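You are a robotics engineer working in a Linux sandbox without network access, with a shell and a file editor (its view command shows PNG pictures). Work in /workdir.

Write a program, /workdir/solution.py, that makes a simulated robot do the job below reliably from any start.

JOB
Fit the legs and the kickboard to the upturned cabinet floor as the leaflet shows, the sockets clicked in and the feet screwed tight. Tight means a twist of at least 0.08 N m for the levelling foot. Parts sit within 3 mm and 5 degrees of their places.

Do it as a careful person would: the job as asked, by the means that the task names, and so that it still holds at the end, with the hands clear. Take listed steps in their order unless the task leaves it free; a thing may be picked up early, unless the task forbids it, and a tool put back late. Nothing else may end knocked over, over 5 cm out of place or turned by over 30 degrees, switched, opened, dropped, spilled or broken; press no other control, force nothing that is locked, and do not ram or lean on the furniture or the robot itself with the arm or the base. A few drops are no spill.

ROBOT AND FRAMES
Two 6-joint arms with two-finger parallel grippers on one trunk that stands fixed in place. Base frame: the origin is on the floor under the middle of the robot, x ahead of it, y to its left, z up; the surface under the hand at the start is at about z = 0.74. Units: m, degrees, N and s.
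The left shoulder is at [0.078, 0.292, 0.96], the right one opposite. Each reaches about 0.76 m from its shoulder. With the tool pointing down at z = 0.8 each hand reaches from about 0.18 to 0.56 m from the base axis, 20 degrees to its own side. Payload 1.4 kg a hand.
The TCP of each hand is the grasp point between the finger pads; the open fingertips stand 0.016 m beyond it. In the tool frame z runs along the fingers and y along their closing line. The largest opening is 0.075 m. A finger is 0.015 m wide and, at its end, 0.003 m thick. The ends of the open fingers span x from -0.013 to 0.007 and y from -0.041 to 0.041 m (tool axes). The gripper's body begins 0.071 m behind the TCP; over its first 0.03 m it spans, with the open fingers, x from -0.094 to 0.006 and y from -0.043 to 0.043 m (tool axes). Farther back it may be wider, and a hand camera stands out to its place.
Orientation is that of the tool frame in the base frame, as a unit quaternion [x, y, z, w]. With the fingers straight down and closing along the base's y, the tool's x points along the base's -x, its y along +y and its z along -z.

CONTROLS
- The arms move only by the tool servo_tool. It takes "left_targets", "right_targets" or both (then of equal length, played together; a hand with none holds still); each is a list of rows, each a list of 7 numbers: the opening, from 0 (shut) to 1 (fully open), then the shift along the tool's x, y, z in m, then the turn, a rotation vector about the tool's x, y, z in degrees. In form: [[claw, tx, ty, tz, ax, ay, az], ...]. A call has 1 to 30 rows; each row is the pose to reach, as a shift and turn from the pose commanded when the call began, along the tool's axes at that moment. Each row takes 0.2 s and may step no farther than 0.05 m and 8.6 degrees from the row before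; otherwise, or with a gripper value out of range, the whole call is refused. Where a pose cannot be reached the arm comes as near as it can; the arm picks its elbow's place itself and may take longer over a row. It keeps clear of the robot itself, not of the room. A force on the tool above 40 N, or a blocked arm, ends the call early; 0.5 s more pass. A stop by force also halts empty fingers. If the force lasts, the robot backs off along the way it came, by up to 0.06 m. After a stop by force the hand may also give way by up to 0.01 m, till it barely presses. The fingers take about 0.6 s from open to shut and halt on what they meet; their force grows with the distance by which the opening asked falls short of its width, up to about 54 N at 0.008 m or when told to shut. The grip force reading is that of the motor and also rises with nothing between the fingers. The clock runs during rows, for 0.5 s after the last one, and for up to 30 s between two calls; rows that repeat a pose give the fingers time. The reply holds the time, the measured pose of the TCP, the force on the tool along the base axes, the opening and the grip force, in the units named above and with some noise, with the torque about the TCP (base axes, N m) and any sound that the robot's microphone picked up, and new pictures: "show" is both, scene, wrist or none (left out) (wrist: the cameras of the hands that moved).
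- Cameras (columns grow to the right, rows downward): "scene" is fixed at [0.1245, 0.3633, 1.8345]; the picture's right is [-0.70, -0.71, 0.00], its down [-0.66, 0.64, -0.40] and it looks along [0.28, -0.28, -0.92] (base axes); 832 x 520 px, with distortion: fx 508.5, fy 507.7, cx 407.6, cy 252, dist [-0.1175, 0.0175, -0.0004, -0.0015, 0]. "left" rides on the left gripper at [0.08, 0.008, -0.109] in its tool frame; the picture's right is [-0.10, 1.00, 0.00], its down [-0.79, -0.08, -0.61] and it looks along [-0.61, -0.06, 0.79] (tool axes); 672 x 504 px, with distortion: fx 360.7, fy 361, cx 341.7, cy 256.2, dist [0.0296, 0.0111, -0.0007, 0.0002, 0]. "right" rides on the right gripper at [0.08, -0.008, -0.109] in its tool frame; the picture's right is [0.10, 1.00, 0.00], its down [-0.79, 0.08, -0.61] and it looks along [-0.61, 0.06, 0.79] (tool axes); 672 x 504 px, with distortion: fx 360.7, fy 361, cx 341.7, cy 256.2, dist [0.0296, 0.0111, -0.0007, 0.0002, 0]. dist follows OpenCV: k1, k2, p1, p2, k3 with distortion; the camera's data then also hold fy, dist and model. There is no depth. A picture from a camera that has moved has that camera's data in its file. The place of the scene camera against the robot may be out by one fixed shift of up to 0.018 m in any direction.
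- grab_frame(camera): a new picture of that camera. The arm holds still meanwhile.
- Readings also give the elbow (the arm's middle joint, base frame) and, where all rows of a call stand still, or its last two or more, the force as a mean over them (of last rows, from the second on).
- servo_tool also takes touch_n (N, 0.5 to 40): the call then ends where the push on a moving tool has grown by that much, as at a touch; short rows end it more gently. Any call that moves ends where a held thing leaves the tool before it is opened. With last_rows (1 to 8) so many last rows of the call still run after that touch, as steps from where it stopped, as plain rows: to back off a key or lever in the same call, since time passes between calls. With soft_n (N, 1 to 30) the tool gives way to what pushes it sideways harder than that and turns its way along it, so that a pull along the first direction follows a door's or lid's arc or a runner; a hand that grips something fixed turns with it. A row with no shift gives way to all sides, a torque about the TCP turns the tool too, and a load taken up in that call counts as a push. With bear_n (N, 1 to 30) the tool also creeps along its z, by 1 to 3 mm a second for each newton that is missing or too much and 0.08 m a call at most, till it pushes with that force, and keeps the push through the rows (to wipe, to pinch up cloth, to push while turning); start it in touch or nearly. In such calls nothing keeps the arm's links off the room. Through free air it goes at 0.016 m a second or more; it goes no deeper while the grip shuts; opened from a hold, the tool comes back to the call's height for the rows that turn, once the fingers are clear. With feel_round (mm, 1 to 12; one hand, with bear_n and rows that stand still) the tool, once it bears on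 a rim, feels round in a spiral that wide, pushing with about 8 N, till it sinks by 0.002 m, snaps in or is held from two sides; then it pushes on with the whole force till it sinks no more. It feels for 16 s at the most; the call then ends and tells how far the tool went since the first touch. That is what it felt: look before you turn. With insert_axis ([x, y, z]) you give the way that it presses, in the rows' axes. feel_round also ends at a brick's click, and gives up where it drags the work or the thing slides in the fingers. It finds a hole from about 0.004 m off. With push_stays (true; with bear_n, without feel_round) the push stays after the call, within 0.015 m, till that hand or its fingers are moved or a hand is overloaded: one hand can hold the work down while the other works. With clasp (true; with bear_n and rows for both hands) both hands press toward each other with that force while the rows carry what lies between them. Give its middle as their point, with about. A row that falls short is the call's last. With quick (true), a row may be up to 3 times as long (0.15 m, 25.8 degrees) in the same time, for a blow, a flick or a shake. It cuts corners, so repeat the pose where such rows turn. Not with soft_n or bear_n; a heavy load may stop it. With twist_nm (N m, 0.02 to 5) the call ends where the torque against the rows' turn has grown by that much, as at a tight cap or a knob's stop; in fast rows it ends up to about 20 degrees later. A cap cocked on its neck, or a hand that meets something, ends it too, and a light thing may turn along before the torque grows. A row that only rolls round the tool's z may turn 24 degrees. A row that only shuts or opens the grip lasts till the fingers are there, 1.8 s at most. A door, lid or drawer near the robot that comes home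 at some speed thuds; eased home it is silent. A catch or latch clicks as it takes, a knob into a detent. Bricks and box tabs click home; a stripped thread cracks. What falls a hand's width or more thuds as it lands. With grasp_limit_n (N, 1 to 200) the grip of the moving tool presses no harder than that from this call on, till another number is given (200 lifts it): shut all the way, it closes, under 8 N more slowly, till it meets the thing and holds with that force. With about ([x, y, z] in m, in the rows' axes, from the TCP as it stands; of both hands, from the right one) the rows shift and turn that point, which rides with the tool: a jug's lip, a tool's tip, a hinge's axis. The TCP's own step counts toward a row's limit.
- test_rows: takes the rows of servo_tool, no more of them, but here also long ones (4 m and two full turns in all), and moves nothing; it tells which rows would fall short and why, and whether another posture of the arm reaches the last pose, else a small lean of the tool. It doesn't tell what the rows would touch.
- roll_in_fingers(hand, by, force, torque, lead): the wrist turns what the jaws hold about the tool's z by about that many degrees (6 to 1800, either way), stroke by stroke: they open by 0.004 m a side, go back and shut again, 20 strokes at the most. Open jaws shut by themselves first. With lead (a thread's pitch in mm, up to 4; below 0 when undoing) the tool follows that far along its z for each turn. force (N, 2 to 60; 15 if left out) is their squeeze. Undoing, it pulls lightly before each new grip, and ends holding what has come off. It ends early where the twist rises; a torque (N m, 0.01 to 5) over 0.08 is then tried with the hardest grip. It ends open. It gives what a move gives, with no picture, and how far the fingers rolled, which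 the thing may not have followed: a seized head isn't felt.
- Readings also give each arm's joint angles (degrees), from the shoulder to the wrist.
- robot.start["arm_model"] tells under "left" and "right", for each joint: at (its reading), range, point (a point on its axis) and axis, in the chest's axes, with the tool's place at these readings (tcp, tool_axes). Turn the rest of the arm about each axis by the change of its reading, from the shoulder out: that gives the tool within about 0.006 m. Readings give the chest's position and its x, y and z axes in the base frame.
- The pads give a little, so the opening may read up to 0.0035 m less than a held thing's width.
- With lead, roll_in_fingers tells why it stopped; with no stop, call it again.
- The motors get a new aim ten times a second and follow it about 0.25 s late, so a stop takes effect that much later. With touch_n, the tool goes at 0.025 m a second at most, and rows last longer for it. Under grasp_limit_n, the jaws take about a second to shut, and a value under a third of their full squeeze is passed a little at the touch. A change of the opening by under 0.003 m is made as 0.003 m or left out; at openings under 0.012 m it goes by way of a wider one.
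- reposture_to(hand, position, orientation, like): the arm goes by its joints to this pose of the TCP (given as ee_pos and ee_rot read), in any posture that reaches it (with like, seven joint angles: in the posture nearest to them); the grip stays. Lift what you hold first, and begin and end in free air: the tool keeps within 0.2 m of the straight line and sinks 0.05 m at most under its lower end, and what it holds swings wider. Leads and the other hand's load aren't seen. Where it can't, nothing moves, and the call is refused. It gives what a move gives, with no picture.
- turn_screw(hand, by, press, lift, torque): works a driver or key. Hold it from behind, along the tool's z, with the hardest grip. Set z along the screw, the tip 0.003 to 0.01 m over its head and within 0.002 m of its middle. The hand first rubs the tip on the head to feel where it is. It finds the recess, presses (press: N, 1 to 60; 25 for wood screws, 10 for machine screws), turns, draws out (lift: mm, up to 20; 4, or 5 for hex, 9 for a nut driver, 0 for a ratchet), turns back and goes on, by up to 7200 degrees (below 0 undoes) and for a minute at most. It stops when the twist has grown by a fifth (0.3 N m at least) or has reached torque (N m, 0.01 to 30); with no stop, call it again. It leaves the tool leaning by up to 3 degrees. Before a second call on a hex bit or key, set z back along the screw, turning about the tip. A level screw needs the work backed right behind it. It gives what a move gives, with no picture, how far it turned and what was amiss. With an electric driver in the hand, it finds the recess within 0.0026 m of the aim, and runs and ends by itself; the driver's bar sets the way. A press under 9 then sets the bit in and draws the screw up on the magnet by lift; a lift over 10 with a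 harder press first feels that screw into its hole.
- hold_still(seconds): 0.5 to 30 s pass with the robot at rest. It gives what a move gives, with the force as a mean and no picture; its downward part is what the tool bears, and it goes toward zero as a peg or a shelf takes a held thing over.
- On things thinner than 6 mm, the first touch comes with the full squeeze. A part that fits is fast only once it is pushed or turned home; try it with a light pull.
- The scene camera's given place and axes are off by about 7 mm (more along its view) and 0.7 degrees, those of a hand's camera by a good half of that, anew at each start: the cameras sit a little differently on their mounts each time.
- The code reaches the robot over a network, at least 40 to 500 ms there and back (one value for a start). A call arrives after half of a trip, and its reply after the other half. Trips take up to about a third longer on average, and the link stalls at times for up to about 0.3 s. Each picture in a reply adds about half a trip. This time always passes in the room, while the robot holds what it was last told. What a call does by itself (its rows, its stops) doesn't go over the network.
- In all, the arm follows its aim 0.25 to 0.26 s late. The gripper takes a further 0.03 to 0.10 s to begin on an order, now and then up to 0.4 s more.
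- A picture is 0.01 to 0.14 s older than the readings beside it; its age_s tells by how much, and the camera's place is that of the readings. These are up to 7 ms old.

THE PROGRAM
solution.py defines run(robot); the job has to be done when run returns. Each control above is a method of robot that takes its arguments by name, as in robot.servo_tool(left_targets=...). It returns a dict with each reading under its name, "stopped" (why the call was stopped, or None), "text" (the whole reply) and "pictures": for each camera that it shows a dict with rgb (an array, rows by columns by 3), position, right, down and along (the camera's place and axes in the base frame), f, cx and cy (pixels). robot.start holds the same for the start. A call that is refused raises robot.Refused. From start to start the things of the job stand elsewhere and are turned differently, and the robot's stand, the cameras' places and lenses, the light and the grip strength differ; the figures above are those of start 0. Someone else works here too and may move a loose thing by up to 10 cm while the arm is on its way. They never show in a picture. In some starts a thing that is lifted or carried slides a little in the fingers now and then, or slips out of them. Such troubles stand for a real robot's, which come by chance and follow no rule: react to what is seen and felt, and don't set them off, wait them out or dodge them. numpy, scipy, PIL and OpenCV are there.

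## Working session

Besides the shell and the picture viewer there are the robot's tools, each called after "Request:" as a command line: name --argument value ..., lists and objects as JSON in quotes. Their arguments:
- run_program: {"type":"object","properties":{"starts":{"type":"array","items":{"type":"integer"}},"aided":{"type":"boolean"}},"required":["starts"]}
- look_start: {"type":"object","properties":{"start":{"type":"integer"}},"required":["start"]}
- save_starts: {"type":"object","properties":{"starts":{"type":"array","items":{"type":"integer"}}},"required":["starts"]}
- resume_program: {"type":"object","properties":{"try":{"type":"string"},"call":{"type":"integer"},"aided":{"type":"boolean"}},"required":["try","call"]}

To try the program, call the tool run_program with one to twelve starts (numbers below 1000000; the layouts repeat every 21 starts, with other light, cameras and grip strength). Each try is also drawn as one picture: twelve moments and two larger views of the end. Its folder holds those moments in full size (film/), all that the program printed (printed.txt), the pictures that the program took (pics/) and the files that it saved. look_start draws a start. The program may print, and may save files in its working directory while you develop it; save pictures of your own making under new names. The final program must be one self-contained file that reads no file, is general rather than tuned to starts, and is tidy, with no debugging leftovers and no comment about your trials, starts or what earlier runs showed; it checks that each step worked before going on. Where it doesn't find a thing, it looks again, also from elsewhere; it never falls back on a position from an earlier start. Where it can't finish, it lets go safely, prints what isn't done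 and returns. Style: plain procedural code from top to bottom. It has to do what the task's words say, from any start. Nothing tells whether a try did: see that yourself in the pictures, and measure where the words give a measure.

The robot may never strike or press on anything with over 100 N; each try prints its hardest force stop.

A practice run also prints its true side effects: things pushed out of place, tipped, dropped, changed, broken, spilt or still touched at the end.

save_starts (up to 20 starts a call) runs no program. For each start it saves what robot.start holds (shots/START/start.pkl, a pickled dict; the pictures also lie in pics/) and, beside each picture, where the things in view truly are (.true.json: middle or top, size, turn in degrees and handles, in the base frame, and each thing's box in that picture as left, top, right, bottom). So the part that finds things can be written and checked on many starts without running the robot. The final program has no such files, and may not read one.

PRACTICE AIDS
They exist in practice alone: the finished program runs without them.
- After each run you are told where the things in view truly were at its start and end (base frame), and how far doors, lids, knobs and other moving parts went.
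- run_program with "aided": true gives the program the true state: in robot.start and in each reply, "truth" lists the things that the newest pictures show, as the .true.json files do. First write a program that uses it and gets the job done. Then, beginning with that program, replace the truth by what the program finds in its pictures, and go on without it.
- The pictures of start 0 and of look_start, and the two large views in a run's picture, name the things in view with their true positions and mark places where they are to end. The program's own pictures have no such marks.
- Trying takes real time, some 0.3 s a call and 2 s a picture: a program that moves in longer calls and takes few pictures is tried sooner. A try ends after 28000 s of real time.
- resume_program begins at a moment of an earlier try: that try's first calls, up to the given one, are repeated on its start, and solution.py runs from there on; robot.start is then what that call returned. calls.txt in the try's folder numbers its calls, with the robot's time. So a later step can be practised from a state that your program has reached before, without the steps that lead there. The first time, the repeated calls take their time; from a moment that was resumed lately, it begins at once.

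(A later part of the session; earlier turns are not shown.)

```bash
cd /workdir && cat src/p00_head.py src/p10_shapes.py src/p20_vision.py
```

```text
"""Fit sockets, legs, clips, feet and kickboard to the upturned cabinet floor.

The hand cameras measure everything against edge models of the parts. The floor's holes and
edges also calibrate the arms, whose readings are some millimetres and degrees off.
"""
from itertools import combinations, permutations, product

import cv2
import numpy as np
from scipy import ndimage
from scipy.optimize import least_squares, linear_sum_assignment
from scipy.spatial import ConvexHull
from scipy.spatial.distance import cdist
from scipy.spatial.transform import Rotation

MM = 0.001
DEG = np.pi / 180
TABLE = 0.74
HANDS = ("left", "right")
SIDE = {"left": 1.0, "right": -1.0}
UP = np.array([0.0, 0.0, 1.0])


# ---------------------------------------------------------------- frames

def rot_about(axis, angle):
    """Turns about a base axis, one for each angle."""
    turn = np.zeros(np.shape(angle) + (3, 3))
    a, b = (axis + 1) % 3, (axis + 2) % 3
    turn[..., axis, axis] = 1
    turn[..., a, a] = turn[..., b, b] = np.cos(angle)
    turn[..., b, a] = np.sin(angle)
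    turn[..., a, b] = -turn[..., b, a]
    return turn


def rot_x(angle):
    return rot_about(0, angle)


def rot_y(angle):
    return rot_about(1, angle)


def rot_z(angle):
    return rot_about(2, angle)


def frame(turn=np.eye(3), place=(0, 0, 0)):
    pose = np.zeros(np.broadcast_shapes(turn.shape[:-2], np.shape(place)[:-1]) + (4, 4))
    pose[..., :3, :3], pose[..., :3, 3], pose[..., 3, 3] = turn, place, 1
    return pose


def inverse(pose):
    back = np.swapaxes(pose[..., :3, :3], -1, -2)
    return frame(back, -(back @ pose[..., :3, 3:])[..., 0])


def apply(pose, points):
    """Points carried by one pose, or the same points by each of many poses."""
    points = np.asarray(points, float)
    place = pose[..., None, :3, 3] if points.ndim > 1 else pose[..., :3, 3]
    return points @ np.swapaxes(pose[..., :3, :3], -1, -2) + place


def shifted(pose, by):
    return frame(pose[..., :3, :3], pose[..., :3, 3] + by)


def turn_of(vector):
    return cv2.Rodrigues(np.asarray(vector, float))[0]


def vector_of(turn):
    return Rotation.from_matrix(turn).as_rotvec()


def moved(pose, step):
    """The pose shifted and turned about its own origin, along the base axes."""
    return frame(turn_of(step[3:]) @ pose[:3, :3], pose[:3, 3] + step[:3])


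def step_between(old, new):
    turn = new[..., :3, :3] @ np.swapaxes(old[..., :3, :3], -1, -2)
    return np.concatenate([new[..., :3, 3] - old[..., :3, 3], vector_of(turn)], -1)


def yaw_of(pose):
    return np.arctan2(pose[1, 0] - pose[0, 1], pose[0, 0] + pose[1, 1])


def tilt_of(pose):
    return np.arccos(np.clip(pose[2, 2], -1, 1))


def wrap(angle, period=2 * np.pi):
    return (angle + period / 2) % period - period / 2


def unit(vector):
    return vector / (np.linalg.norm(vector, axis=-1, keepdims=True) + 1e-12)


def spread(millimetres, degrees):
    """Standard deviations of a pose step."""
    return np.r_[np.ones(3) * millimetres * MM, np.ones(3) * degrees * DEG]


# ---------------------------------------------------------------- shapes (in mm, z up from the base)

TOP, BLACK, GREY, WHITE, GREEN, WOOD, VOID, HOLE, HAND, RIM = range(10)


def solid(points, material, traced=True, sparse=1.0):
    """A convex piece with its faces and edges."""
    points = np.asarray(points, float) * MM
    hull = ConvexHull(points)
    edges, between = [], []
    for face, (corners, neighbours) in enumerate(zip(hull.simplices, hull.neighbors)):
        for k, other in enumerate(neighbours):
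            if face < other and hull.equations[face, :3] @ hull.equations[other, :3] < 1 - 1e-9:
                edges.append(points[np.delete(corners, k)])
                between.append((face, other))
    middle = points.mean(0)
    return {"points": points[hull.vertices], "faces": hull.equations, "edges": np.array(edges),
            "between": np.array(between), "planes": np.unique(hull.equations.round(8), axis=0),
            "middle": middle, "radius": np.linalg.norm(points - middle, axis=1).max(),
            "material": material, "traced": traced, "sparse": sparse}


def circle(radius, sides=32, x=0.0, y=0.0):
    angles = np.arange(sides) * 2 * np.pi / sides
    return np.c_[x + radius * np.cos(angles), y + radius * np.sin(angles)]


def rounded(half, radius, steps):
    """A square with rounded corners; with two steps they are cut off."""
    angles = np.linspace(0, np.pi / 2, steps)
    corner = half - radius + radius * np.c_[np.cos(angles), np.sin(angles)]
    return np.vstack([corner * (sx, sy) for sx in (-1, 1) for sy in (-1, 1)])


def layers(*pairs):
    return np.vstack([np.c_[shape, np.full(len(shape), z)] for shape, z in pairs])


def prism(shape, low, high):
    return layers((shape, low), (shape, high))


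def box(xs, ys, zs):
    return [(x, y, z) for x in xs for y in ys for z in zs]


def socket_shape(peg=4.7, low=10.0, plate=5.7, corner=7.0, boss=23.0, bevel=1.0, tip=1.0):
    pieces = [solid(layers((rounded(29 - bevel, corner - bevel, 5), low),
                           (rounded(29, corner, 5), low + bevel),
                           (rounded(29, corner, 5), low + plate - bevel),
                           (rounded(29 - bevel, corner - bevel, 5), low + plate)), BLACK),
              solid(layers((circle(boss), low + plate - 1), (circle(boss), 38 - bevel),
                           (circle(boss - bevel), 38)), BLACK)]
    for x, y in PEGS:
        pieces.append(solid(layers((circle(peg - tip, 12, x, y), 0), (circle(peg, 12, x, y), 1.5),
                                   (circle(peg, 12, x, y), low + 1)), BLACK))
    return pieces


def leg_shape(half=13.0, cut=4.0, spigot=22.0, bore=11.3, sunk=1.3, bevel=0.4, tip=0.5, wide=16.0):
    return [solid(layers((rounded(half - tip, cut, 2), 0), (rounded(half, cut, 2), tip),
                         (rounded(half, cut, 2), spigot + 1)), BLACK),
            solid(layers((circle(wide), spigot), (circle(wide), 95 - bevel),
                         (circle(wide - bevel), 95)), BLACK),
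            solid(prism(circle(bore), 94.95 - sunk, 95 - sunk), VOID)]


def foot_shape(stem=10.5, neck=30.0, collar=16.8, knob=48.3, rim=27.1, bevel=2.0, under=1.0, tip=3.5):
    return [solid(layers((circle(stem - tip, 24), 0), (circle(stem, 24), tip),
                         (circle(stem, 24), neck + 1)), BLACK),
            solid(prism(circle(collar), neck, knob + 1), BLACK),
            solid(layers((circle(rim - under, 12), knob), (circle(rim, 12), knob + under),
                         (circle(rim, 12), 64 - bevel), (circle(rim - bevel, 12), 64)), BLACK)]


def clip_shape(inner=16.7, outer=21.0, gap=34.7, neck=3.8, head=10.7, back=35.1, end=38.1, cut=2.2,
               drop=2.6, tall=15.3):
    angles = (np.linspace(gap, 360 - gap, 19) - 90) * DEG
    ways = np.c_[np.cos(angles), np.sin(angles)]
    pieces = [solid(prism(np.vstack([ways[i:i + 2] * inner, ways[i:i + 2] * outer]), 0, tall), GREY)
              for i in range(18)]
    return pieces + [solid(box((-neck, neck), (inner + 1, back + 1), (0, tall)), GREY),
                     solid(box((-head, head), (back, end), (2.4, tall - drop))
                           + box((2.4 - head, head - 2.4), (back, end), [0])
                           + box((cut - head, head - cut), (back, end), [tall]), GREY)]


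def floor_shape():
    return [solid(box((-170, 170), (-120, 120), (-0.05, 0)), WHITE, sparse=2.0),
            solid(box((-169.9, 169.9), (-119.9, 119.9), (-16, -0.05)), RIM, traced=False),
            solid(prism(np.array([(-11.5, 72), (11.5, 72), (0, 89.5)]), 0, 0.05), HOLE)]


def board_shape(inner=5.3, outer=15.45, wall=3.6, lip=2.9, low=22.0, high=53.9, thick=8.1, proud=16.6,
                cut=2.4, rise=4.0):
    pieces = [solid(box((-170, 170), (-thick, thick), (0, 115)), GREEN, sparse=2.0)]
    for x, side in product((-115, 115), (-1, 1)):
        far, faces = x + side * outer, (-proud, lip - proud)
        pieces += [solid(box((far - side * wall, far), (lip - proud, -thick), (low, high)), BLACK),
                   solid(box((x + side * inner, far), faces, (low + rise, high))
                         + box((x + side * (inner + cut), far), faces, [low]), BLACK)]
    return pieces


def stand_shape(near=45.0, far=68.0, slot=10.0, wide=29.0, high=30.0, base=6.0):
    return [solid(box((-far, far), (-wide, wide), (0, base)), WOOD)] + [
        solid(box((a * near, a * far), (b * slot, b * wide), (base, high)), WOOD)
        for a, b in product((-1, 1), (-1, 1))]


def finger_shape(side):
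    sections = [[(x, side * y, z) for x in (6.5, far) for y in (0, thick)]
                for z, far, thick in ((16, -4, 2), (0, -18, 5), (-28, -42, 15), (-44, -56, 20),
                                      (-58, -70, 23), (-72, -94, 23))]
    return [solid(a + b, HAND, traced=False) for a, b in zip(sections, sections[1:])]


PEGS = [(x, y) for x in (-20, 20) for y in (-20, 20)]
SHAPES = {
    "socket": socket_shape(), "leg": leg_shape(), "foot": foot_shape(), "clip": clip_shape(),
    "floor": floor_shape(), "board": board_shape(), "stand": stand_shape(),
    "block": [solid(box((-78, 78), (-78, 78), (0, 41)), WOOD)] + [
        solid(prism(circle(11.5, 16, 2 * x, 2 * y), 41, 41.05), HOLE) for x, y in PEGS],
    "leaflet": [solid(box((-210, 210), (-97, 97), [0]) + box((-210, 210), [0], [265]), WHITE)],
    "trunk": [solid(box((-100, 172), (-440, 440), (745, 843)), HAND, traced=False)],
    "holes": [solid(prism(circle(4.7, 16, x, y), 0, 0.05), HOLE, sparse=0.7) for x, y in PEGS],
    "finger+": finger_shape(1), "finger-": finger_shape(-1),
    "palm": [solid(box((-94, 7), (-60, 60), (-100, -62)), HAND, traced=False)],
    "link": [solid(layers((circle(30, 6), -42), (circle(54, 8), 0), (circle(30, 6), 42)), HAND,
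                   traced=False)],
}


def hand_things(tool, opening):
    return [{"kind": "finger+", "pose": tool @ frame(place=(0, opening / 2, 0))},
            {"kind": "finger-", "pose": tool @ frame(place=(0, -opening / 2, 0))},
            {"kind": "palm", "pose": tool}]


# ---------------------------------------------------------------- edge fitting

# Nominal colours, as parts of the floor's white; a pair of them gives the channel of an edge.
COLOURS = np.array([[0.78, 0.67, 0.48], [0.18, 0.18, 0.19], [0.5, 0.52, 0.55], [1.0, 1.0, 1.0],
                    [0.52, 0.64, 0.54], [0.85, 0.62, 0.42], [0.03, 0.03, 0.03], [0.3, 0.26, 0.2],
                    [0.2, 0.2, 0.2], [0.6, 0.5, 0.35]])


def edge_channels():
    """Per pair (inside, outside) the mix of colours that rises outward, or zeros."""
    table = np.zeros((len(COLOURS), len(COLOURS), 3))
    for a, b in ((BLACK, TOP), (BLACK, WHITE), (BLACK, GREEN), (BLACK, WOOD), (BLACK, GREY),
                 (BLACK, RIM), (GREY, WHITE), (VOID, BLACK), (HOLE, WHITE), (HOLE, WOOD),
                 (TOP, WHITE), (RIM, WHITE), (WOOD, WHITE), (HAND, WHITE), (HAND, TOP),
                 (HAND, GREEN), (HAND, WOOD), (HAND, RIM)):
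        table[a, b] = unit(COLOURS[b] - COLOURS[a])
    for a in (GREY, GREEN):
        for b in (TOP, WOOD, RIM):
            table[a, b] = (1.6, 0.0, -1.5) if a == GREY else (2.0, -1.7, 0.0)
    table[GREY, GREEN] = (-1.0, 2.0, -1.0)
    table[GREEN, WHITE] = (1.6, -2.6, 1.0)
    return table - table.transpose(1, 0, 2)


CHANNELS = edge_channels()


def make_view(picture, pose, white):
    return {"rgb": picture["rgb"].astype(np.float32) / np.float32(white), "pose": pose,
            "f": np.array([picture["f"], picture.get("fy", picture["f"])]),
            "centre": np.array([picture["cx"], picture["cy"]]),
            "dist": np.array(picture.get("dist", np.zeros(5)), float), "own": []}


def to_pixels(view, xy):
    k1, k2, p1, p2, k3 = view["dist"]
    x, y = xy[..., 0], xy[..., 1]
    r = np.minimum(x * x + y * y, 2.0)
    gain = 1 + r * (k1 + r * (k2 + r * k3))
    bent = np.stack([x * gain + 2 * p1 * x * y + p2 * (r + 2 * x * x),
                     y * gain + 2 * p2 * x * y + p1 * (r + 2 * y * y)], -1)
    return bent * view["f"] + view["centre"]


def project(view, points):
    local = apply(inverse(view["pose"]), points)
    return to_pixels(view, local[..., :2] / np.maximum(local[..., 2:], 1e-3))


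def to_rays(view, pixels):
    lens = np.array([[view["f"][0], 0, view["centre"][0]], [0, view["f"][1], view["centre"][1]],
                     [0, 0, 1]])
    xy = cv2.undistortPoints(np.array(pixels, float).reshape(-1, 1, 2), lens, view["dist"])[:, 0]
    return np.c_[xy, np.ones(len(xy))] @ view["pose"][:3, :3].T


def on_level(view, pixels, height):
    rays = to_rays(view, pixels)
    eye = view["pose"][:3, 3]
    return eye + rays * (height - eye[2]) / np.minimum(rays[:, 2:], -1e-3)


def inside_picture(view, pixels, margin):
    rows, columns = view["rgb"].shape[:2]
    return ((pixels > margin) & (pixels < np.array([columns, rows]) - 1 - margin)).all(-1)


def cast(view, things, xy):
    """Material, depth and index of the thing that each ray meets first."""
    rays = np.c_[xy, np.ones(len(xy))]
    depth = np.full(len(rays), np.inf)
    material = np.full(len(rays), TOP)
    owner = np.full(len(rays), -1)
    ways = unit(rays)
    for index, thing in enumerate(things):
        pose = inverse(view["pose"]) @ thing["pose"]
        for piece in SHAPES[thing["kind"]]:
            middle = apply(pose, piece["middle"])
            along = ways @ middle
            near = np.nonzero((middle @ middle - along ** 2 < piece["radius"] ** 2)
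                              & (along > -piece["radius"]))[0]
            if not len(near):
                continue
            normals = piece["planes"][:, :3] @ pose[:3, :3].T
            slope = rays[near] @ normals.T
            slope[np.abs(slope) < 1e-12] = 1e-12
            reach = (normals @ pose[:3, 3] - piece["planes"][:, 3]) / slope
            enter = np.where(slope < 0, reach, -np.inf).max(1)
            leave = np.where(slope > 0, reach, np.inf).min(1)
            enter -= 0.004 * (piece["material"] == VOID) * (enter < leave)
            hit = (enter < leave) & (enter > 0) & (enter < depth[near])
            depth[near[hit]], material[near[hit]] = enter[hit], piece["material"]
            owner[near[hit]] = index
    return material, depth, owner


def outline(view, things, spacing):
    """Points on the outlines of the things' pieces (camera frame), and outward normals."""
    points, normals = [np.zeros((0, 3))], [np.zeros((0, 2))]
    for thing in things:
        pose = inverse(view["pose"]) @ thing["pose"]
        eye = inverse(pose)[:3, 3]
        for piece in SHAPES[thing["kind"]]:
            if not piece["traced"]:
                continue
            facing = piece["faces"][:, :3] @ eye + piece["faces"][:, 3] > 0
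            rim = facing[piece["between"][:, 0]] != facing[piece["between"][:, 1]]
            ends = apply(pose, piece["edges"][rim])
            ends = ends[ends[:, :, 2].max(1) > 0.03]
            if not len(ends):
                continue
            length = np.linalg.norm(ends[:, 1] - ends[:, 0], axis=1)
            total = np.r_[0, np.cumsum(length)]
            middle = apply(pose, piece["middle"])
            gap = spacing * np.linalg.norm(middle) / view["f"][0] * piece["sparse"]
            marks = np.arange(gap / 2, total[-1], gap)
            which = np.searchsorted(total, marks) - 1
            way = ends[which, 1] - ends[which, 0]
            spot = ends[which, 0] + way * ((marks - total[which]) / length[which])[:, None]
            plane = np.cross(spot, way)
            plane *= -np.sign(plane @ middle)[:, None]
            ahead = spot[:, 2] > 0.03
            points.append(spot[ahead])
            normals.append(unit(plane[ahead, :2]))
    return np.vstack(points), np.vstack(normals)


def visible_edges(view, things, others, reach, spacing=3.0):
    """Outline points that show a colour step: base frame place, normal and channel of each."""
    points, normals = outline(view, things, spacing)
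    xy = points[:, :2] / points[:, 2:]
    keep = (np.abs(xy) < 1.3).all(1) & inside_picture(view, to_pixels(view, xy), reach + 3)
    points, normals, xy = points[keep], normals[keep], xy[keep]
    scene = things + others + view["own"]
    offsets = np.array([-1.0, 1.5, 3.0, -3.0 - reach, 3.0 + reach]) / view["f"][0]
    probes = (xy[None] + offsets[:, None, None] * normals[None]).reshape(-1, 2)
    material, depth, owner = (a.reshape(5, -1) for a in cast(view, scene, probes))
    channel = CHANNELS[material[0], material[1]]
    keep = (owner[0] >= 0) & (owner[0] < len(things)) & channel.any(1)
    keep &= (material[1] == material[2]) & (depth[0] > points[:, 2] - 0.02)
    keep &= (depth[1] > points[:, 2] - 0.004) | (owner[1] == owner[0])
    keep &= ~((material == HAND) & (material[0] != HAND)).any(0)
    return apply(view["pose"], points[keep]), normals[keep], channel[keep]


def find_steps(view, points, normals, channel, reach):
    """How far along its normal each edge lies in the picture (pixels), and its strength."""
    ticks = np.arange(-reach - 3, reach + 3.01, 0.5)
    across = normals[:, ::-1] * (1, -1)
    line = project(view, points)[:, None] + ticks[None, :, None] * normals[:, None]
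    profile = 0
    for side in (-1.0, 0.0, 1.0):
        spots = (line + side * across[:, None]).astype(np.float32)
        profile = profile + cv2.remap(view["rgb"], spots[..., 0], spots[..., 1], cv2.INTER_LINEAR,
                                      borderMode=cv2.BORDER_REPLICATE) / 3
    slope = ndimage.gaussian_filter1d((profile * channel[:, None]).sum(2), 1.6, order=1) * 2
    peak = (slope[:, 6:-6] >= slope[:, 5:-7]) & (slope[:, 6:-6] > slope[:, 7:-5])
    score = slope[:, 6:-6] * peak * np.exp(-0.5 * (ticks[6:-6] / reach) ** 2)
    best = score.argmax(1) + 6
    rows = np.arange(len(best))
    before, at, after = slope[rows, best - 1], slope[rows, best], slope[rows, best + 1]
    fine = np.clip((after - before) / np.maximum(2 * (2 * at - before - after), 1e-9), -1, 1)
    return ticks[best] + 0.5 * fine, np.where(score.max(1) > 0, at, 0.0)


def edge_rows(view, points, normals, origin):
    """Pixels along each normal per shift and turn of the points about the origin."""
    local = apply(inverse(view["pose"]), points)
    xy = local[:, :2] / local[:, 2:]
    pull = np.c_[normals, -(normals * xy).sum(1)] * view["f"][0] / local[:, 2:]
    pull = pull @ view["pose"][:3, :3].T
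    return np.c_[pull, np.cross(points - origin, pull)]


def fit_edges(views, things, others, slack, reaches=(10, 5, 3, 2), centre=None, spacing=3.0):
    """Move the things as one until their outlines lie on the pictures' edges.

    slack gives the deviations allowed from centre (left out: the first thing's pose). The result
    holds the first thing's pose, the information on it, the number of edges that should show, and
    the share and count of them that agree.
    """
    pose = things[0]["pose"]
    centre = pose if centre is None else centre
    prior = np.diag(1 / np.asarray(slack) ** 2)
    result = {"pose": pose, "info": np.zeros((6, 6)), "share": 0.0, "count": 0, "edges": 0}
    for reach in reaches:
        change = pose @ inverse(things[0]["pose"])
        placed = [{"kind": t["kind"], "pose": change @ t["pose"]} for t in things]
        terms = []
        for view in views:
            points, normals, channel = visible_edges(view, placed, others, reach, spacing)
            if len(points):
                miss, strength = find_steps(view, points, normals, channel, reach)
                terms.append(np.c_[edge_rows(view, points, normals, pose[:3, 3]), miss,
                                   np.clip(strength / 0.012 - 0.3, 0, 1)])
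        if sum(map(len, terms)) < 8:
            continue
        terms = np.vstack(terms)
        rows, miss, clear = terms[:, :6], terms[:, 6], terms[:, 7]
        back, step = step_between(pose, centre), np.zeros(6)
        for width in np.geomspace(reach, max(0.12 * reach, 0.35), 6):
            weight = clear / (1 + ((miss - rows @ step) / width) ** 2) ** 2
            info = (rows.T * weight) @ rows / max(0.7, 0.15 * reach) ** 2
            pull = rows.T @ (weight * miss) / max(0.7, 0.15 * reach) ** 2
            step = np.linalg.solve(info + prior, pull + prior @ back)
        pose = moved(pose, step)
        agree = (np.abs(miss - rows @ step) < 0.9) & (clear > 0.3)
        result = {"pose": pose, "info": info, "share": agree.mean(), "count": int(agree.sum()),
                  "edges": len(agree)}
    return result
```

```bash
cd /workdir && cat src/p30_arm.py src/p40_moving.py
```

```text
# ---------------------------------------------------------------- arm geometry

SHOULDER = {hand: np.array([0.06, 0.3 * SIDE[hand], 0.9599]) for hand in HANDS}
LOWEST = np.array([-100, -50, 24, -84, 6, -114]) * DEG
HIGHEST = np.array([125, 114, 168, 84, 174, 114]) * DEG
MIDWAY = np.array([20, 30, 90, 40, 90, 0]) * DEG
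DOWN = np.diag([-1.0, 1.0, -1.0])
# Carries poses as an arm reads them to where they are; the robot doesn't stand quite level.
STANCE = {hand: np.eye(4) for hand in HANDS}


def chain(hand, q):
    """Tool pose, joint places and joint axes; q may hold many postures."""
    side, q = SIDE[hand], np.asarray(q)
    base = STANCE[hand][:3, :3] @ rot_z(-side * q[..., 0])
    upper = base @ rot_y(q[..., 1])
    fore = upper @ rot_y(q[..., 2] - np.pi / 2)
    wrist = fore @ rot_y(q[..., 3])
    swung = wrist @ rot_z(side * (q[..., 4] - np.pi / 2))
    rolled = swung @ rot_x(-side * q[..., 5])
    links = [0 * base[..., 0], 0.02 * base[..., 0], 0.264 * upper[..., 2],
             fore @ (0.245, 0, 0.06), 0.074 * wrist[..., 0], 0 * base[..., 0]]
    places = apply(STANCE[hand], SHOULDER[hand]) + np.cumsum(np.stack(links, -2), -2)
    axes = np.stack([-side * base[..., 2], base[..., 1], base[..., 1], base[..., 1],
                     side * wrist[..., 2], -side * swung[..., 0]], -2)
    tool = frame(rolled @ rot_y(np.pi / 2), places[..., 5, :] + rolled @ (0.1663, 0, -0.044))
    return tool, places, axes


def tool_at(hand, q):
    return chain(hand, q)[0]


def jacobian(hand, q, point=None):
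    tool, places, axes = chain(hand, q)
    return np.vstack([np.cross(axes, (tool[:3, 3] if point is None else point) - places).T, axes.T])


def joints_for(hand, tool):
    """The posture for each tool pose; the elbow comes out straight where it is too far."""
    tool = inverse(STANCE[hand]) @ tool
    side, turn = SIDE[hand], tool[..., :3, :3]
    centre = tool[..., :3, 3] - turn @ (0.044, 0, 0.1663) - SHOULDER[hand]
    bearing = np.arctan2(centre[..., 1], centre[..., 0])
    local = rot_z(-bearing) @ turn
    dip = wrap(np.arctan2(-local[..., 2, 2], local[..., 0, 2]) - np.pi / 2) + np.pi / 2
    swing = np.arcsin(np.clip(local[..., 1, 2], -1, 1))
    rest = rot_z(-swing) @ rot_y(-dip) @ local
    roll = np.arctan2(rest[..., 2, 1], rest[..., 1, 1])
    out = np.hypot(centre[..., 0], centre[..., 1]) - 0.02 - 0.074 * np.cos(dip)
    up = centre[..., 2] + 0.074 * np.sin(dip)
    upper, fore = 0.264, np.hypot(0.245, 0.06)
    bend = np.arccos(np.clip((out ** 2 + up ** 2 - upper ** 2 - fore ** 2) / (2 * upper * fore),
                             -1, 1))
    lift = np.arctan2(out, up) - np.arctan2(fore * np.sin(bend), upper + fore * np.cos(bend))
    elbow = bend + np.arctan2(0.06, 0.245)
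    return np.stack([-side * bearing, lift, elbow, dip - lift - elbow + np.pi / 2,
                     np.pi / 2 + side * swing, -side * roll], -1)


def leeway(q):
    """The angle that is left to the nearest joint limit."""
    return np.minimum(q - LOWEST, HIGHEST - q).min(-1)


def bearing_of(hand, point):
    away = point - SHOULDER[hand]
    return np.arctan2(away[..., 1], away[..., 0])


def hand_turn(yaw, pitch, lean=0.0):
    """Fingers down, pitched away from the camera's side, then turned about the vertical."""
    return rot_z(yaw) @ rot_y(-np.asarray(pitch)) @ rot_x(lean) @ DOWN


def weight_torques(hand, q):
    tool, places, axes = chain(hand, q)
    middles = (places[..., 1:4, :] + places[..., 2:5, :]) / 2
    masses = [(1.47, middles[..., 0, :], 2), (0.98, middles[..., 1, :], 3),
              (0.47, middles[..., 2, :], 4), (1.0, places[..., 5, :] + 0.07 * tool[..., :3, 2], 6)]
    return sum((np.cross(point[..., None, :] - places, -9.8 * mass * UP) * axes).sum(-1)
               * (np.arange(6) < carriers) for mass, point, carriers in masses)


# An arm's errors: joint offsets, the camera's seat, sag per N m, joint gains, and its stance.
ERRORS = np.r_[np.zeros(12), np.array([0, 0.02, 0.12, 0.4, 0.15, 0]) * DEG, np.zeros(11)]
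ERROR_SPREAD = np.r_[np.full(6, 1.6 * DEG), spread(3, 0.6),
                     np.array([0.01, 0.03, 0.1, 0.3, 0.5, 0.01]) * DEG, np.full(6, 0.003),
                     0.002, 0.002, 0.004, 0.6 * DEG, 0.9 * DEG]
PLAY = np.array([0.15, 0.02, 0.0, 0.09, 0.13, 0.07]) * DEG


def joint_error(hand, q, way, errors):
    """True minus read joint angles; way tells to which side each motor pulls."""
    return (errors[:6] + errors[12:18] * weight_torques(hand, q) + errors[18:24] * (q - MIDWAY)
            - PLAY * way)


def stance_of(hand, errors):
    return moved(frame(place=SHOULDER[hand]), np.r_[errors[24:], 0]) @ frame(place=-SHOULDER[hand])


# ---------------------------------------------------------------- moving

WORLD = {}
ARMS = {}
STIFFNESS = np.array([80.0, 80.0, 80.0, 12.0, 10.0, 10.0])
FRICTION = np.array([0.42, 1.35, 1.05, 1.05, 0.95, 0.68]) * DEG
RUN_UP = np.array([1.0, 1.8, 1.5, -3.0, 1.6, 1.3]) * DEG
STRAIGHT = 42 * DEG
WIDEST = 0.075
BOARD_WEIGHT = 3.2


def picture_pose(picture):
    turn = Rotation.from_matrix(np.c_[picture["right"], picture["down"], picture["along"]])
    return frame(turn.as_matrix(), picture["position"])


def read_joints(hand, reply):
    """The joint readings, sharpened by the finer reading of the tool's pose."""
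    q = np.array(reply[hand + "_joint angles"])[[0, 1, 3, 4, 5, 6]] * DEG
    read = STANCE[hand] @ frame(Rotation.from_quat(reply[hand + "_ee_rot"]).as_matrix(),
                                reply[hand + "_ee_pos"])
    scale = spread(0.1, 0.08)
    rows = np.vstack([jacobian(hand, q) / scale[:, None], np.eye(6) / (0.04 * DEG)])
    misses = np.r_[step_between(tool_at(hand, q), read) / scale, np.zeros(6)]
    return q + np.linalg.lstsq(rows, misses, rcond=None)[0]


def begin(robot):
    WORLD.update(robot=robot, reply=robot.start, things=[], sightings=[], sounds="", floor=None,
                 views=[], failed=[], plan={}, known=False, ground=None, slack=0.0,
                 random=np.random.default_rng(0),
                 white={hand: np.full(3, 180.0) for hand in HANDS})
    for hand in HANDS:
        STANCE[hand] = np.eye(4)
        q = read_joints(hand, robot.start)
        ARMS[hand] = {
            "q": q, "aim": q, "sure": False, "way": np.zeros(6), "claw": 1.0, "held": None,
            "opening": WIDEST, "errors": ERRORS.copy(), "calibrated": False,
            "drag": np.c_[np.zeros(6), FRICTION],
            "doubt": np.tile(np.diag([0.7, 0.2]) ** 2, (6, 1, 1)),
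            "picture": robot.start["pictures"][hand],
            "seat": inverse(tool_at(hand, q)) @ picture_pose(robot.start["pictures"][hand])}


def burden(hand, q):
    """How far the weight of the board, if the hand holds it, bends each joint."""
    held = ARMS[hand]["held"]
    if not held or held["thing"]["kind"] != "board":
        return np.zeros(6)
    middle = apply(tool_at(hand, q) @ held["grip"], 0.055 * UP)
    return jacobian(hand, q, middle)[2] * BOARD_WEIGHT / STIFFNESS


def note(reply):
    """Take over the readings of a reply."""
    WORLD["reply"] = reply
    WORLD["sounds"] += str(reply.get("heard") or "")
    for hand, arm in ARMS.items():
        arm["q"] = read_joints(hand, reply)
        arm["opening"] = reply[hand + "_opening"]
        lag = arm["aim"] - arm["q"] - arm["drag"][:, 0] - burden(hand, arm["q"])
        arm["way"] = np.tanh(3 * lag / FRICTION)
    return reply


def posture(hand):
    """The true joint angles."""
    arm = ARMS[hand]
    return arm["q"] + joint_error(hand, arm["q"], arm["way"], arm["errors"])


def tool_now(hand):
    return tool_at(hand, posture(hand))


def as_read(hand, q, way=0.0):
    errors = ARMS[hand]["errors"]
    return q - joint_error(hand, q - errors[:6], way, errors)


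def row_lengths(hand, postures):
    """The length of each step between postures, in rows at full speed."""
    tools = tool_at(hand, postures)
    steps = step_between(tools[:-1], tools[1:])
    return np.maximum(np.linalg.norm(steps[:, :3], axis=1) / 0.042,
                      np.linalg.norm(steps[:, 3:], axis=1) / (7.5 * DEG))


def rows_through(hand, aims):
    """The aims with as many more between them as the robot needs."""
    rows = []
    for last, aim in zip([ARMS[hand]["aim"]] + aims, aims):
        size = 4 * row_lengths(hand, np.linspace(last, aim, 5)).max()
        rows += list(np.linspace(last, aim, int(size) + 2)[1:])
    return rows


def paced(hand, path, paces):
    """Postures, one a row, along a path; they keep under its paces, start gently and end gently."""
    along = np.r_[0, np.cumsum(row_lengths(hand, path) + 1e-9)]
    limits = np.ones(len(path)) * paces
    limits[[0, -1]] = np.minimum(limits[[0, -1]], 0.15)
    speeds = np.sqrt((limits ** 2 + 0.4 * np.abs(along[:, None] - along)).min(1))
    times = np.r_[0, np.cumsum(2 * np.diff(along) / (speeds[1:] + speeds[:-1]))]
    ticks = np.linspace(0, times[-1], int(times[-1]) + 2)[1:]
    return np.column_stack([np.interp(ticks, times, angles) for angles in path.T])


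def send(hand, aims, claw=None, **options):
    """Play joint aims, one a row.

    The robot's own aim isn't sure after a stop, a nearly straight elbow or a joint at its limit.
    """
    arm = ARMS[hand]
    arm["claw"] = arm["claw"] if claw is None else float(np.clip(claw, 0, 1))
    aims = np.clip(aims, LOWEST - np.array([3, 3, 6, 3, 3, 3]) * DEG, HIGHEST + 3 * DEG)
    arm["sure"] &= aims[:, 2].min() > STRAIGHT and leeway(aims).min() > 0
    while len(aims):
        steps = inverse(tool_at(hand, arm["aim"])) @ tool_at(hand, aims[:30])
        turns = vector_of(steps[:, :3, :3]) / DEG
        count = np.cumprod(np.linalg.norm(turns, axis=1) < 90).sum()
        rows = np.c_[np.full(len(steps), arm["claw"]), steps[:, :3, 3], turns][:count]
        extra = {key: value for key, value in options.items() if key != "show" or count == len(aims)}
        reply = WORLD["robot"].servo_tool(**{hand + "_targets": rows.tolist()}, **extra)
        arm["aim"], aims = aims[count - 1], aims[count:]
        if reply["stopped"]:
            arm["aim"], arm["sure"] = read_joints(hand, reply), False
            return note(reply)
        note(reply)
        if any(key.startswith(hand + " hand out of reach") for key in reply):
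            far = row_lengths(hand, np.array([arm["q"], arm["aim"]]))[0] > 0.75
            arm["aim"] = arm["q"]
            reply = dict(take_aim(hand), stopped="out of reach" if far else None, pictures={})
            if far:
                return reply
            aims = np.array(rows_through(hand, list(aims)))
    return reply


def friction_share(hand, q):
    """The friction in the second joint grows with its load."""
    return np.where(np.arange(6) == 1, 0.3 + 0.085 * np.abs(weight_torques(hand, q)), 1.0)


def learn_drag(hand, before, sides):
    """Update the sag and friction of the joints that were just driven to these sides."""
    arm = ARMS[hand]
    went = (arm["q"] - before) * sides / DEG
    lag = arm["aim"] - arm["q"] - burden(hand, arm["q"])
    for j in np.nonzero(sides)[0]:
        doubt = arm["doubt"][j] + np.diag([0.04, 0.005])
        row = np.array([1.0, sides[j] * friction_share(hand, arm["q"])[j]])
        miss = lag[j] - row @ arm["drag"][j]
        if went[j] > 0.35 or miss * sides[j] > 0:
            gain = doubt @ row / (row @ doubt @ row + 0.3 ** 2)
            arm["drag"][j] += gain * miss
            doubt = doubt - np.outer(gain, row @ doubt)
        arm["drag"][j, 1] = np.clip(arm["drag"][j, 1], 0.5 * FRICTION[j], 1.6 * FRICTION[j])
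        arm["doubt"][j] = doubt


def follow(hand, postures, claw=None, load=0.0, rest=1, **options):
    """Move through true postures, one a row, leading each joint by its friction.

    load holds joint torques to add; rest is the number of rows for which the last one is kept.
    """
    arm = ARMS[hand]
    last, way, aims = posture(hand), np.zeros(6), []
    for q in np.atleast_2d(postures):
        moves = np.abs(q - last) > 0.1 * DEG
        way = np.where(moves, np.sign(q - last), way)
        side = np.where(way != 0, way, arm["way"])
        friction = arm["drag"][:, 1] * friction_share(hand, q) * (side + way) / 2
        aims.append(as_read(hand, q, side) + arm["drag"][:, 0] + friction + load / STIFFNESS
                    + burden(hand, q))
        last = np.where(moves, q, last)
    rest += 3 * (aims[-1][2] < STRAIGHT)
    return send(hand, np.array(rows_through(hand, aims) + aims[-1:] * rest), claw, **options)


def sweep(hand, postures, pace, **options):
    """Move smoothly through postures."""
    return follow(hand, paced(hand, filled([posture(hand), *postures]), pace), **options)


def filled(postures):
    """The postures with more between them, in small steps."""
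    return np.vstack([np.linspace(a, b, int(np.abs(a - b).max() / (2 * DEG)) + 2)
                      for a, b in zip(postures, postures[1:])])


def glide(hand, goal, pace=0.3, **options):
    """Move the tool along the straight way to a pose."""
    start = tool_now(hand)
    poses = [moved(start, part * step_between(start, goal)) for part in np.linspace(0, 1, 7)[1:]]
    return sweep(hand, joints_for(hand, np.array(poses)), pace, **options)


def run_in(hand, q, joints=1.0, **options):
    """Come down to a posture with a run-up for the joints; from rest they would jump."""
    start = q - joints * RUN_UP
    if not ARMS[hand]["sure"]:
        take_aim(hand)
    unhindered(hand, sweep(hand, [start], 0.25))
    before = ARMS[hand]["q"]
    reply = unhindered(hand, follow(hand, np.linspace(start, q, 6)[1:], rest=2, **options))
    if q[2] > 34 * DEG:
        learn_drag(hand, before, np.sign(joints * RUN_UP))
    return reply


def trim(hand, point, miss, **options):
    """Make up for a level miss of a point by the wrist alone, which stops more exactly."""
    q = posture(hand)
    q[3:5] -= np.linalg.solve(jacobian(hand, q, point)[:2, 3:5], miss[:2])
    return run_in(hand, q, np.array([0, 0, 0, 0.6, 1, 0]), **options)


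def relax(hand, **options):
    """Stop pushing."""
    return follow(hand, posture(hand), **options)


def set_claw(hand, opening, rows=4, **options):
    return send(hand, np.array([ARMS[hand]["aim"]] * rows), opening / WIDEST, **options)


def take_aim(hand):
    """Give the arm a known aim again, where it stands."""
    arm, robot = ARMS[hand], WORLD["robot"]
    aim = arm["q"] + arm["drag"][:, 0] + burden(hand, arm["q"])
    tool = inverse(STANCE[hand]) @ tool_at(hand, aim)
    try:
        reply = robot.reposture_to(hand=hand, position=tool[:3, 3].tolist(),
                                   orientation=Rotation.from_matrix(tool[:3, :3]).as_quat().tolist(),
                                   like=np.insert(aim / DEG, 2, 0).tolist())
    except robot.Refused:
        dbg("take_aim refused", (aim / DEG).round())  #D
        return WORLD["reply"]
    dbg("resync", hand[0], ((arm["aim"] - aim) / DEG).round(1), ((read_joints(hand, reply) - arm["q"]) / DEG).round(1))  #D
    arm["aim"], arm["sure"] = aim, True
    return note(reply)
```

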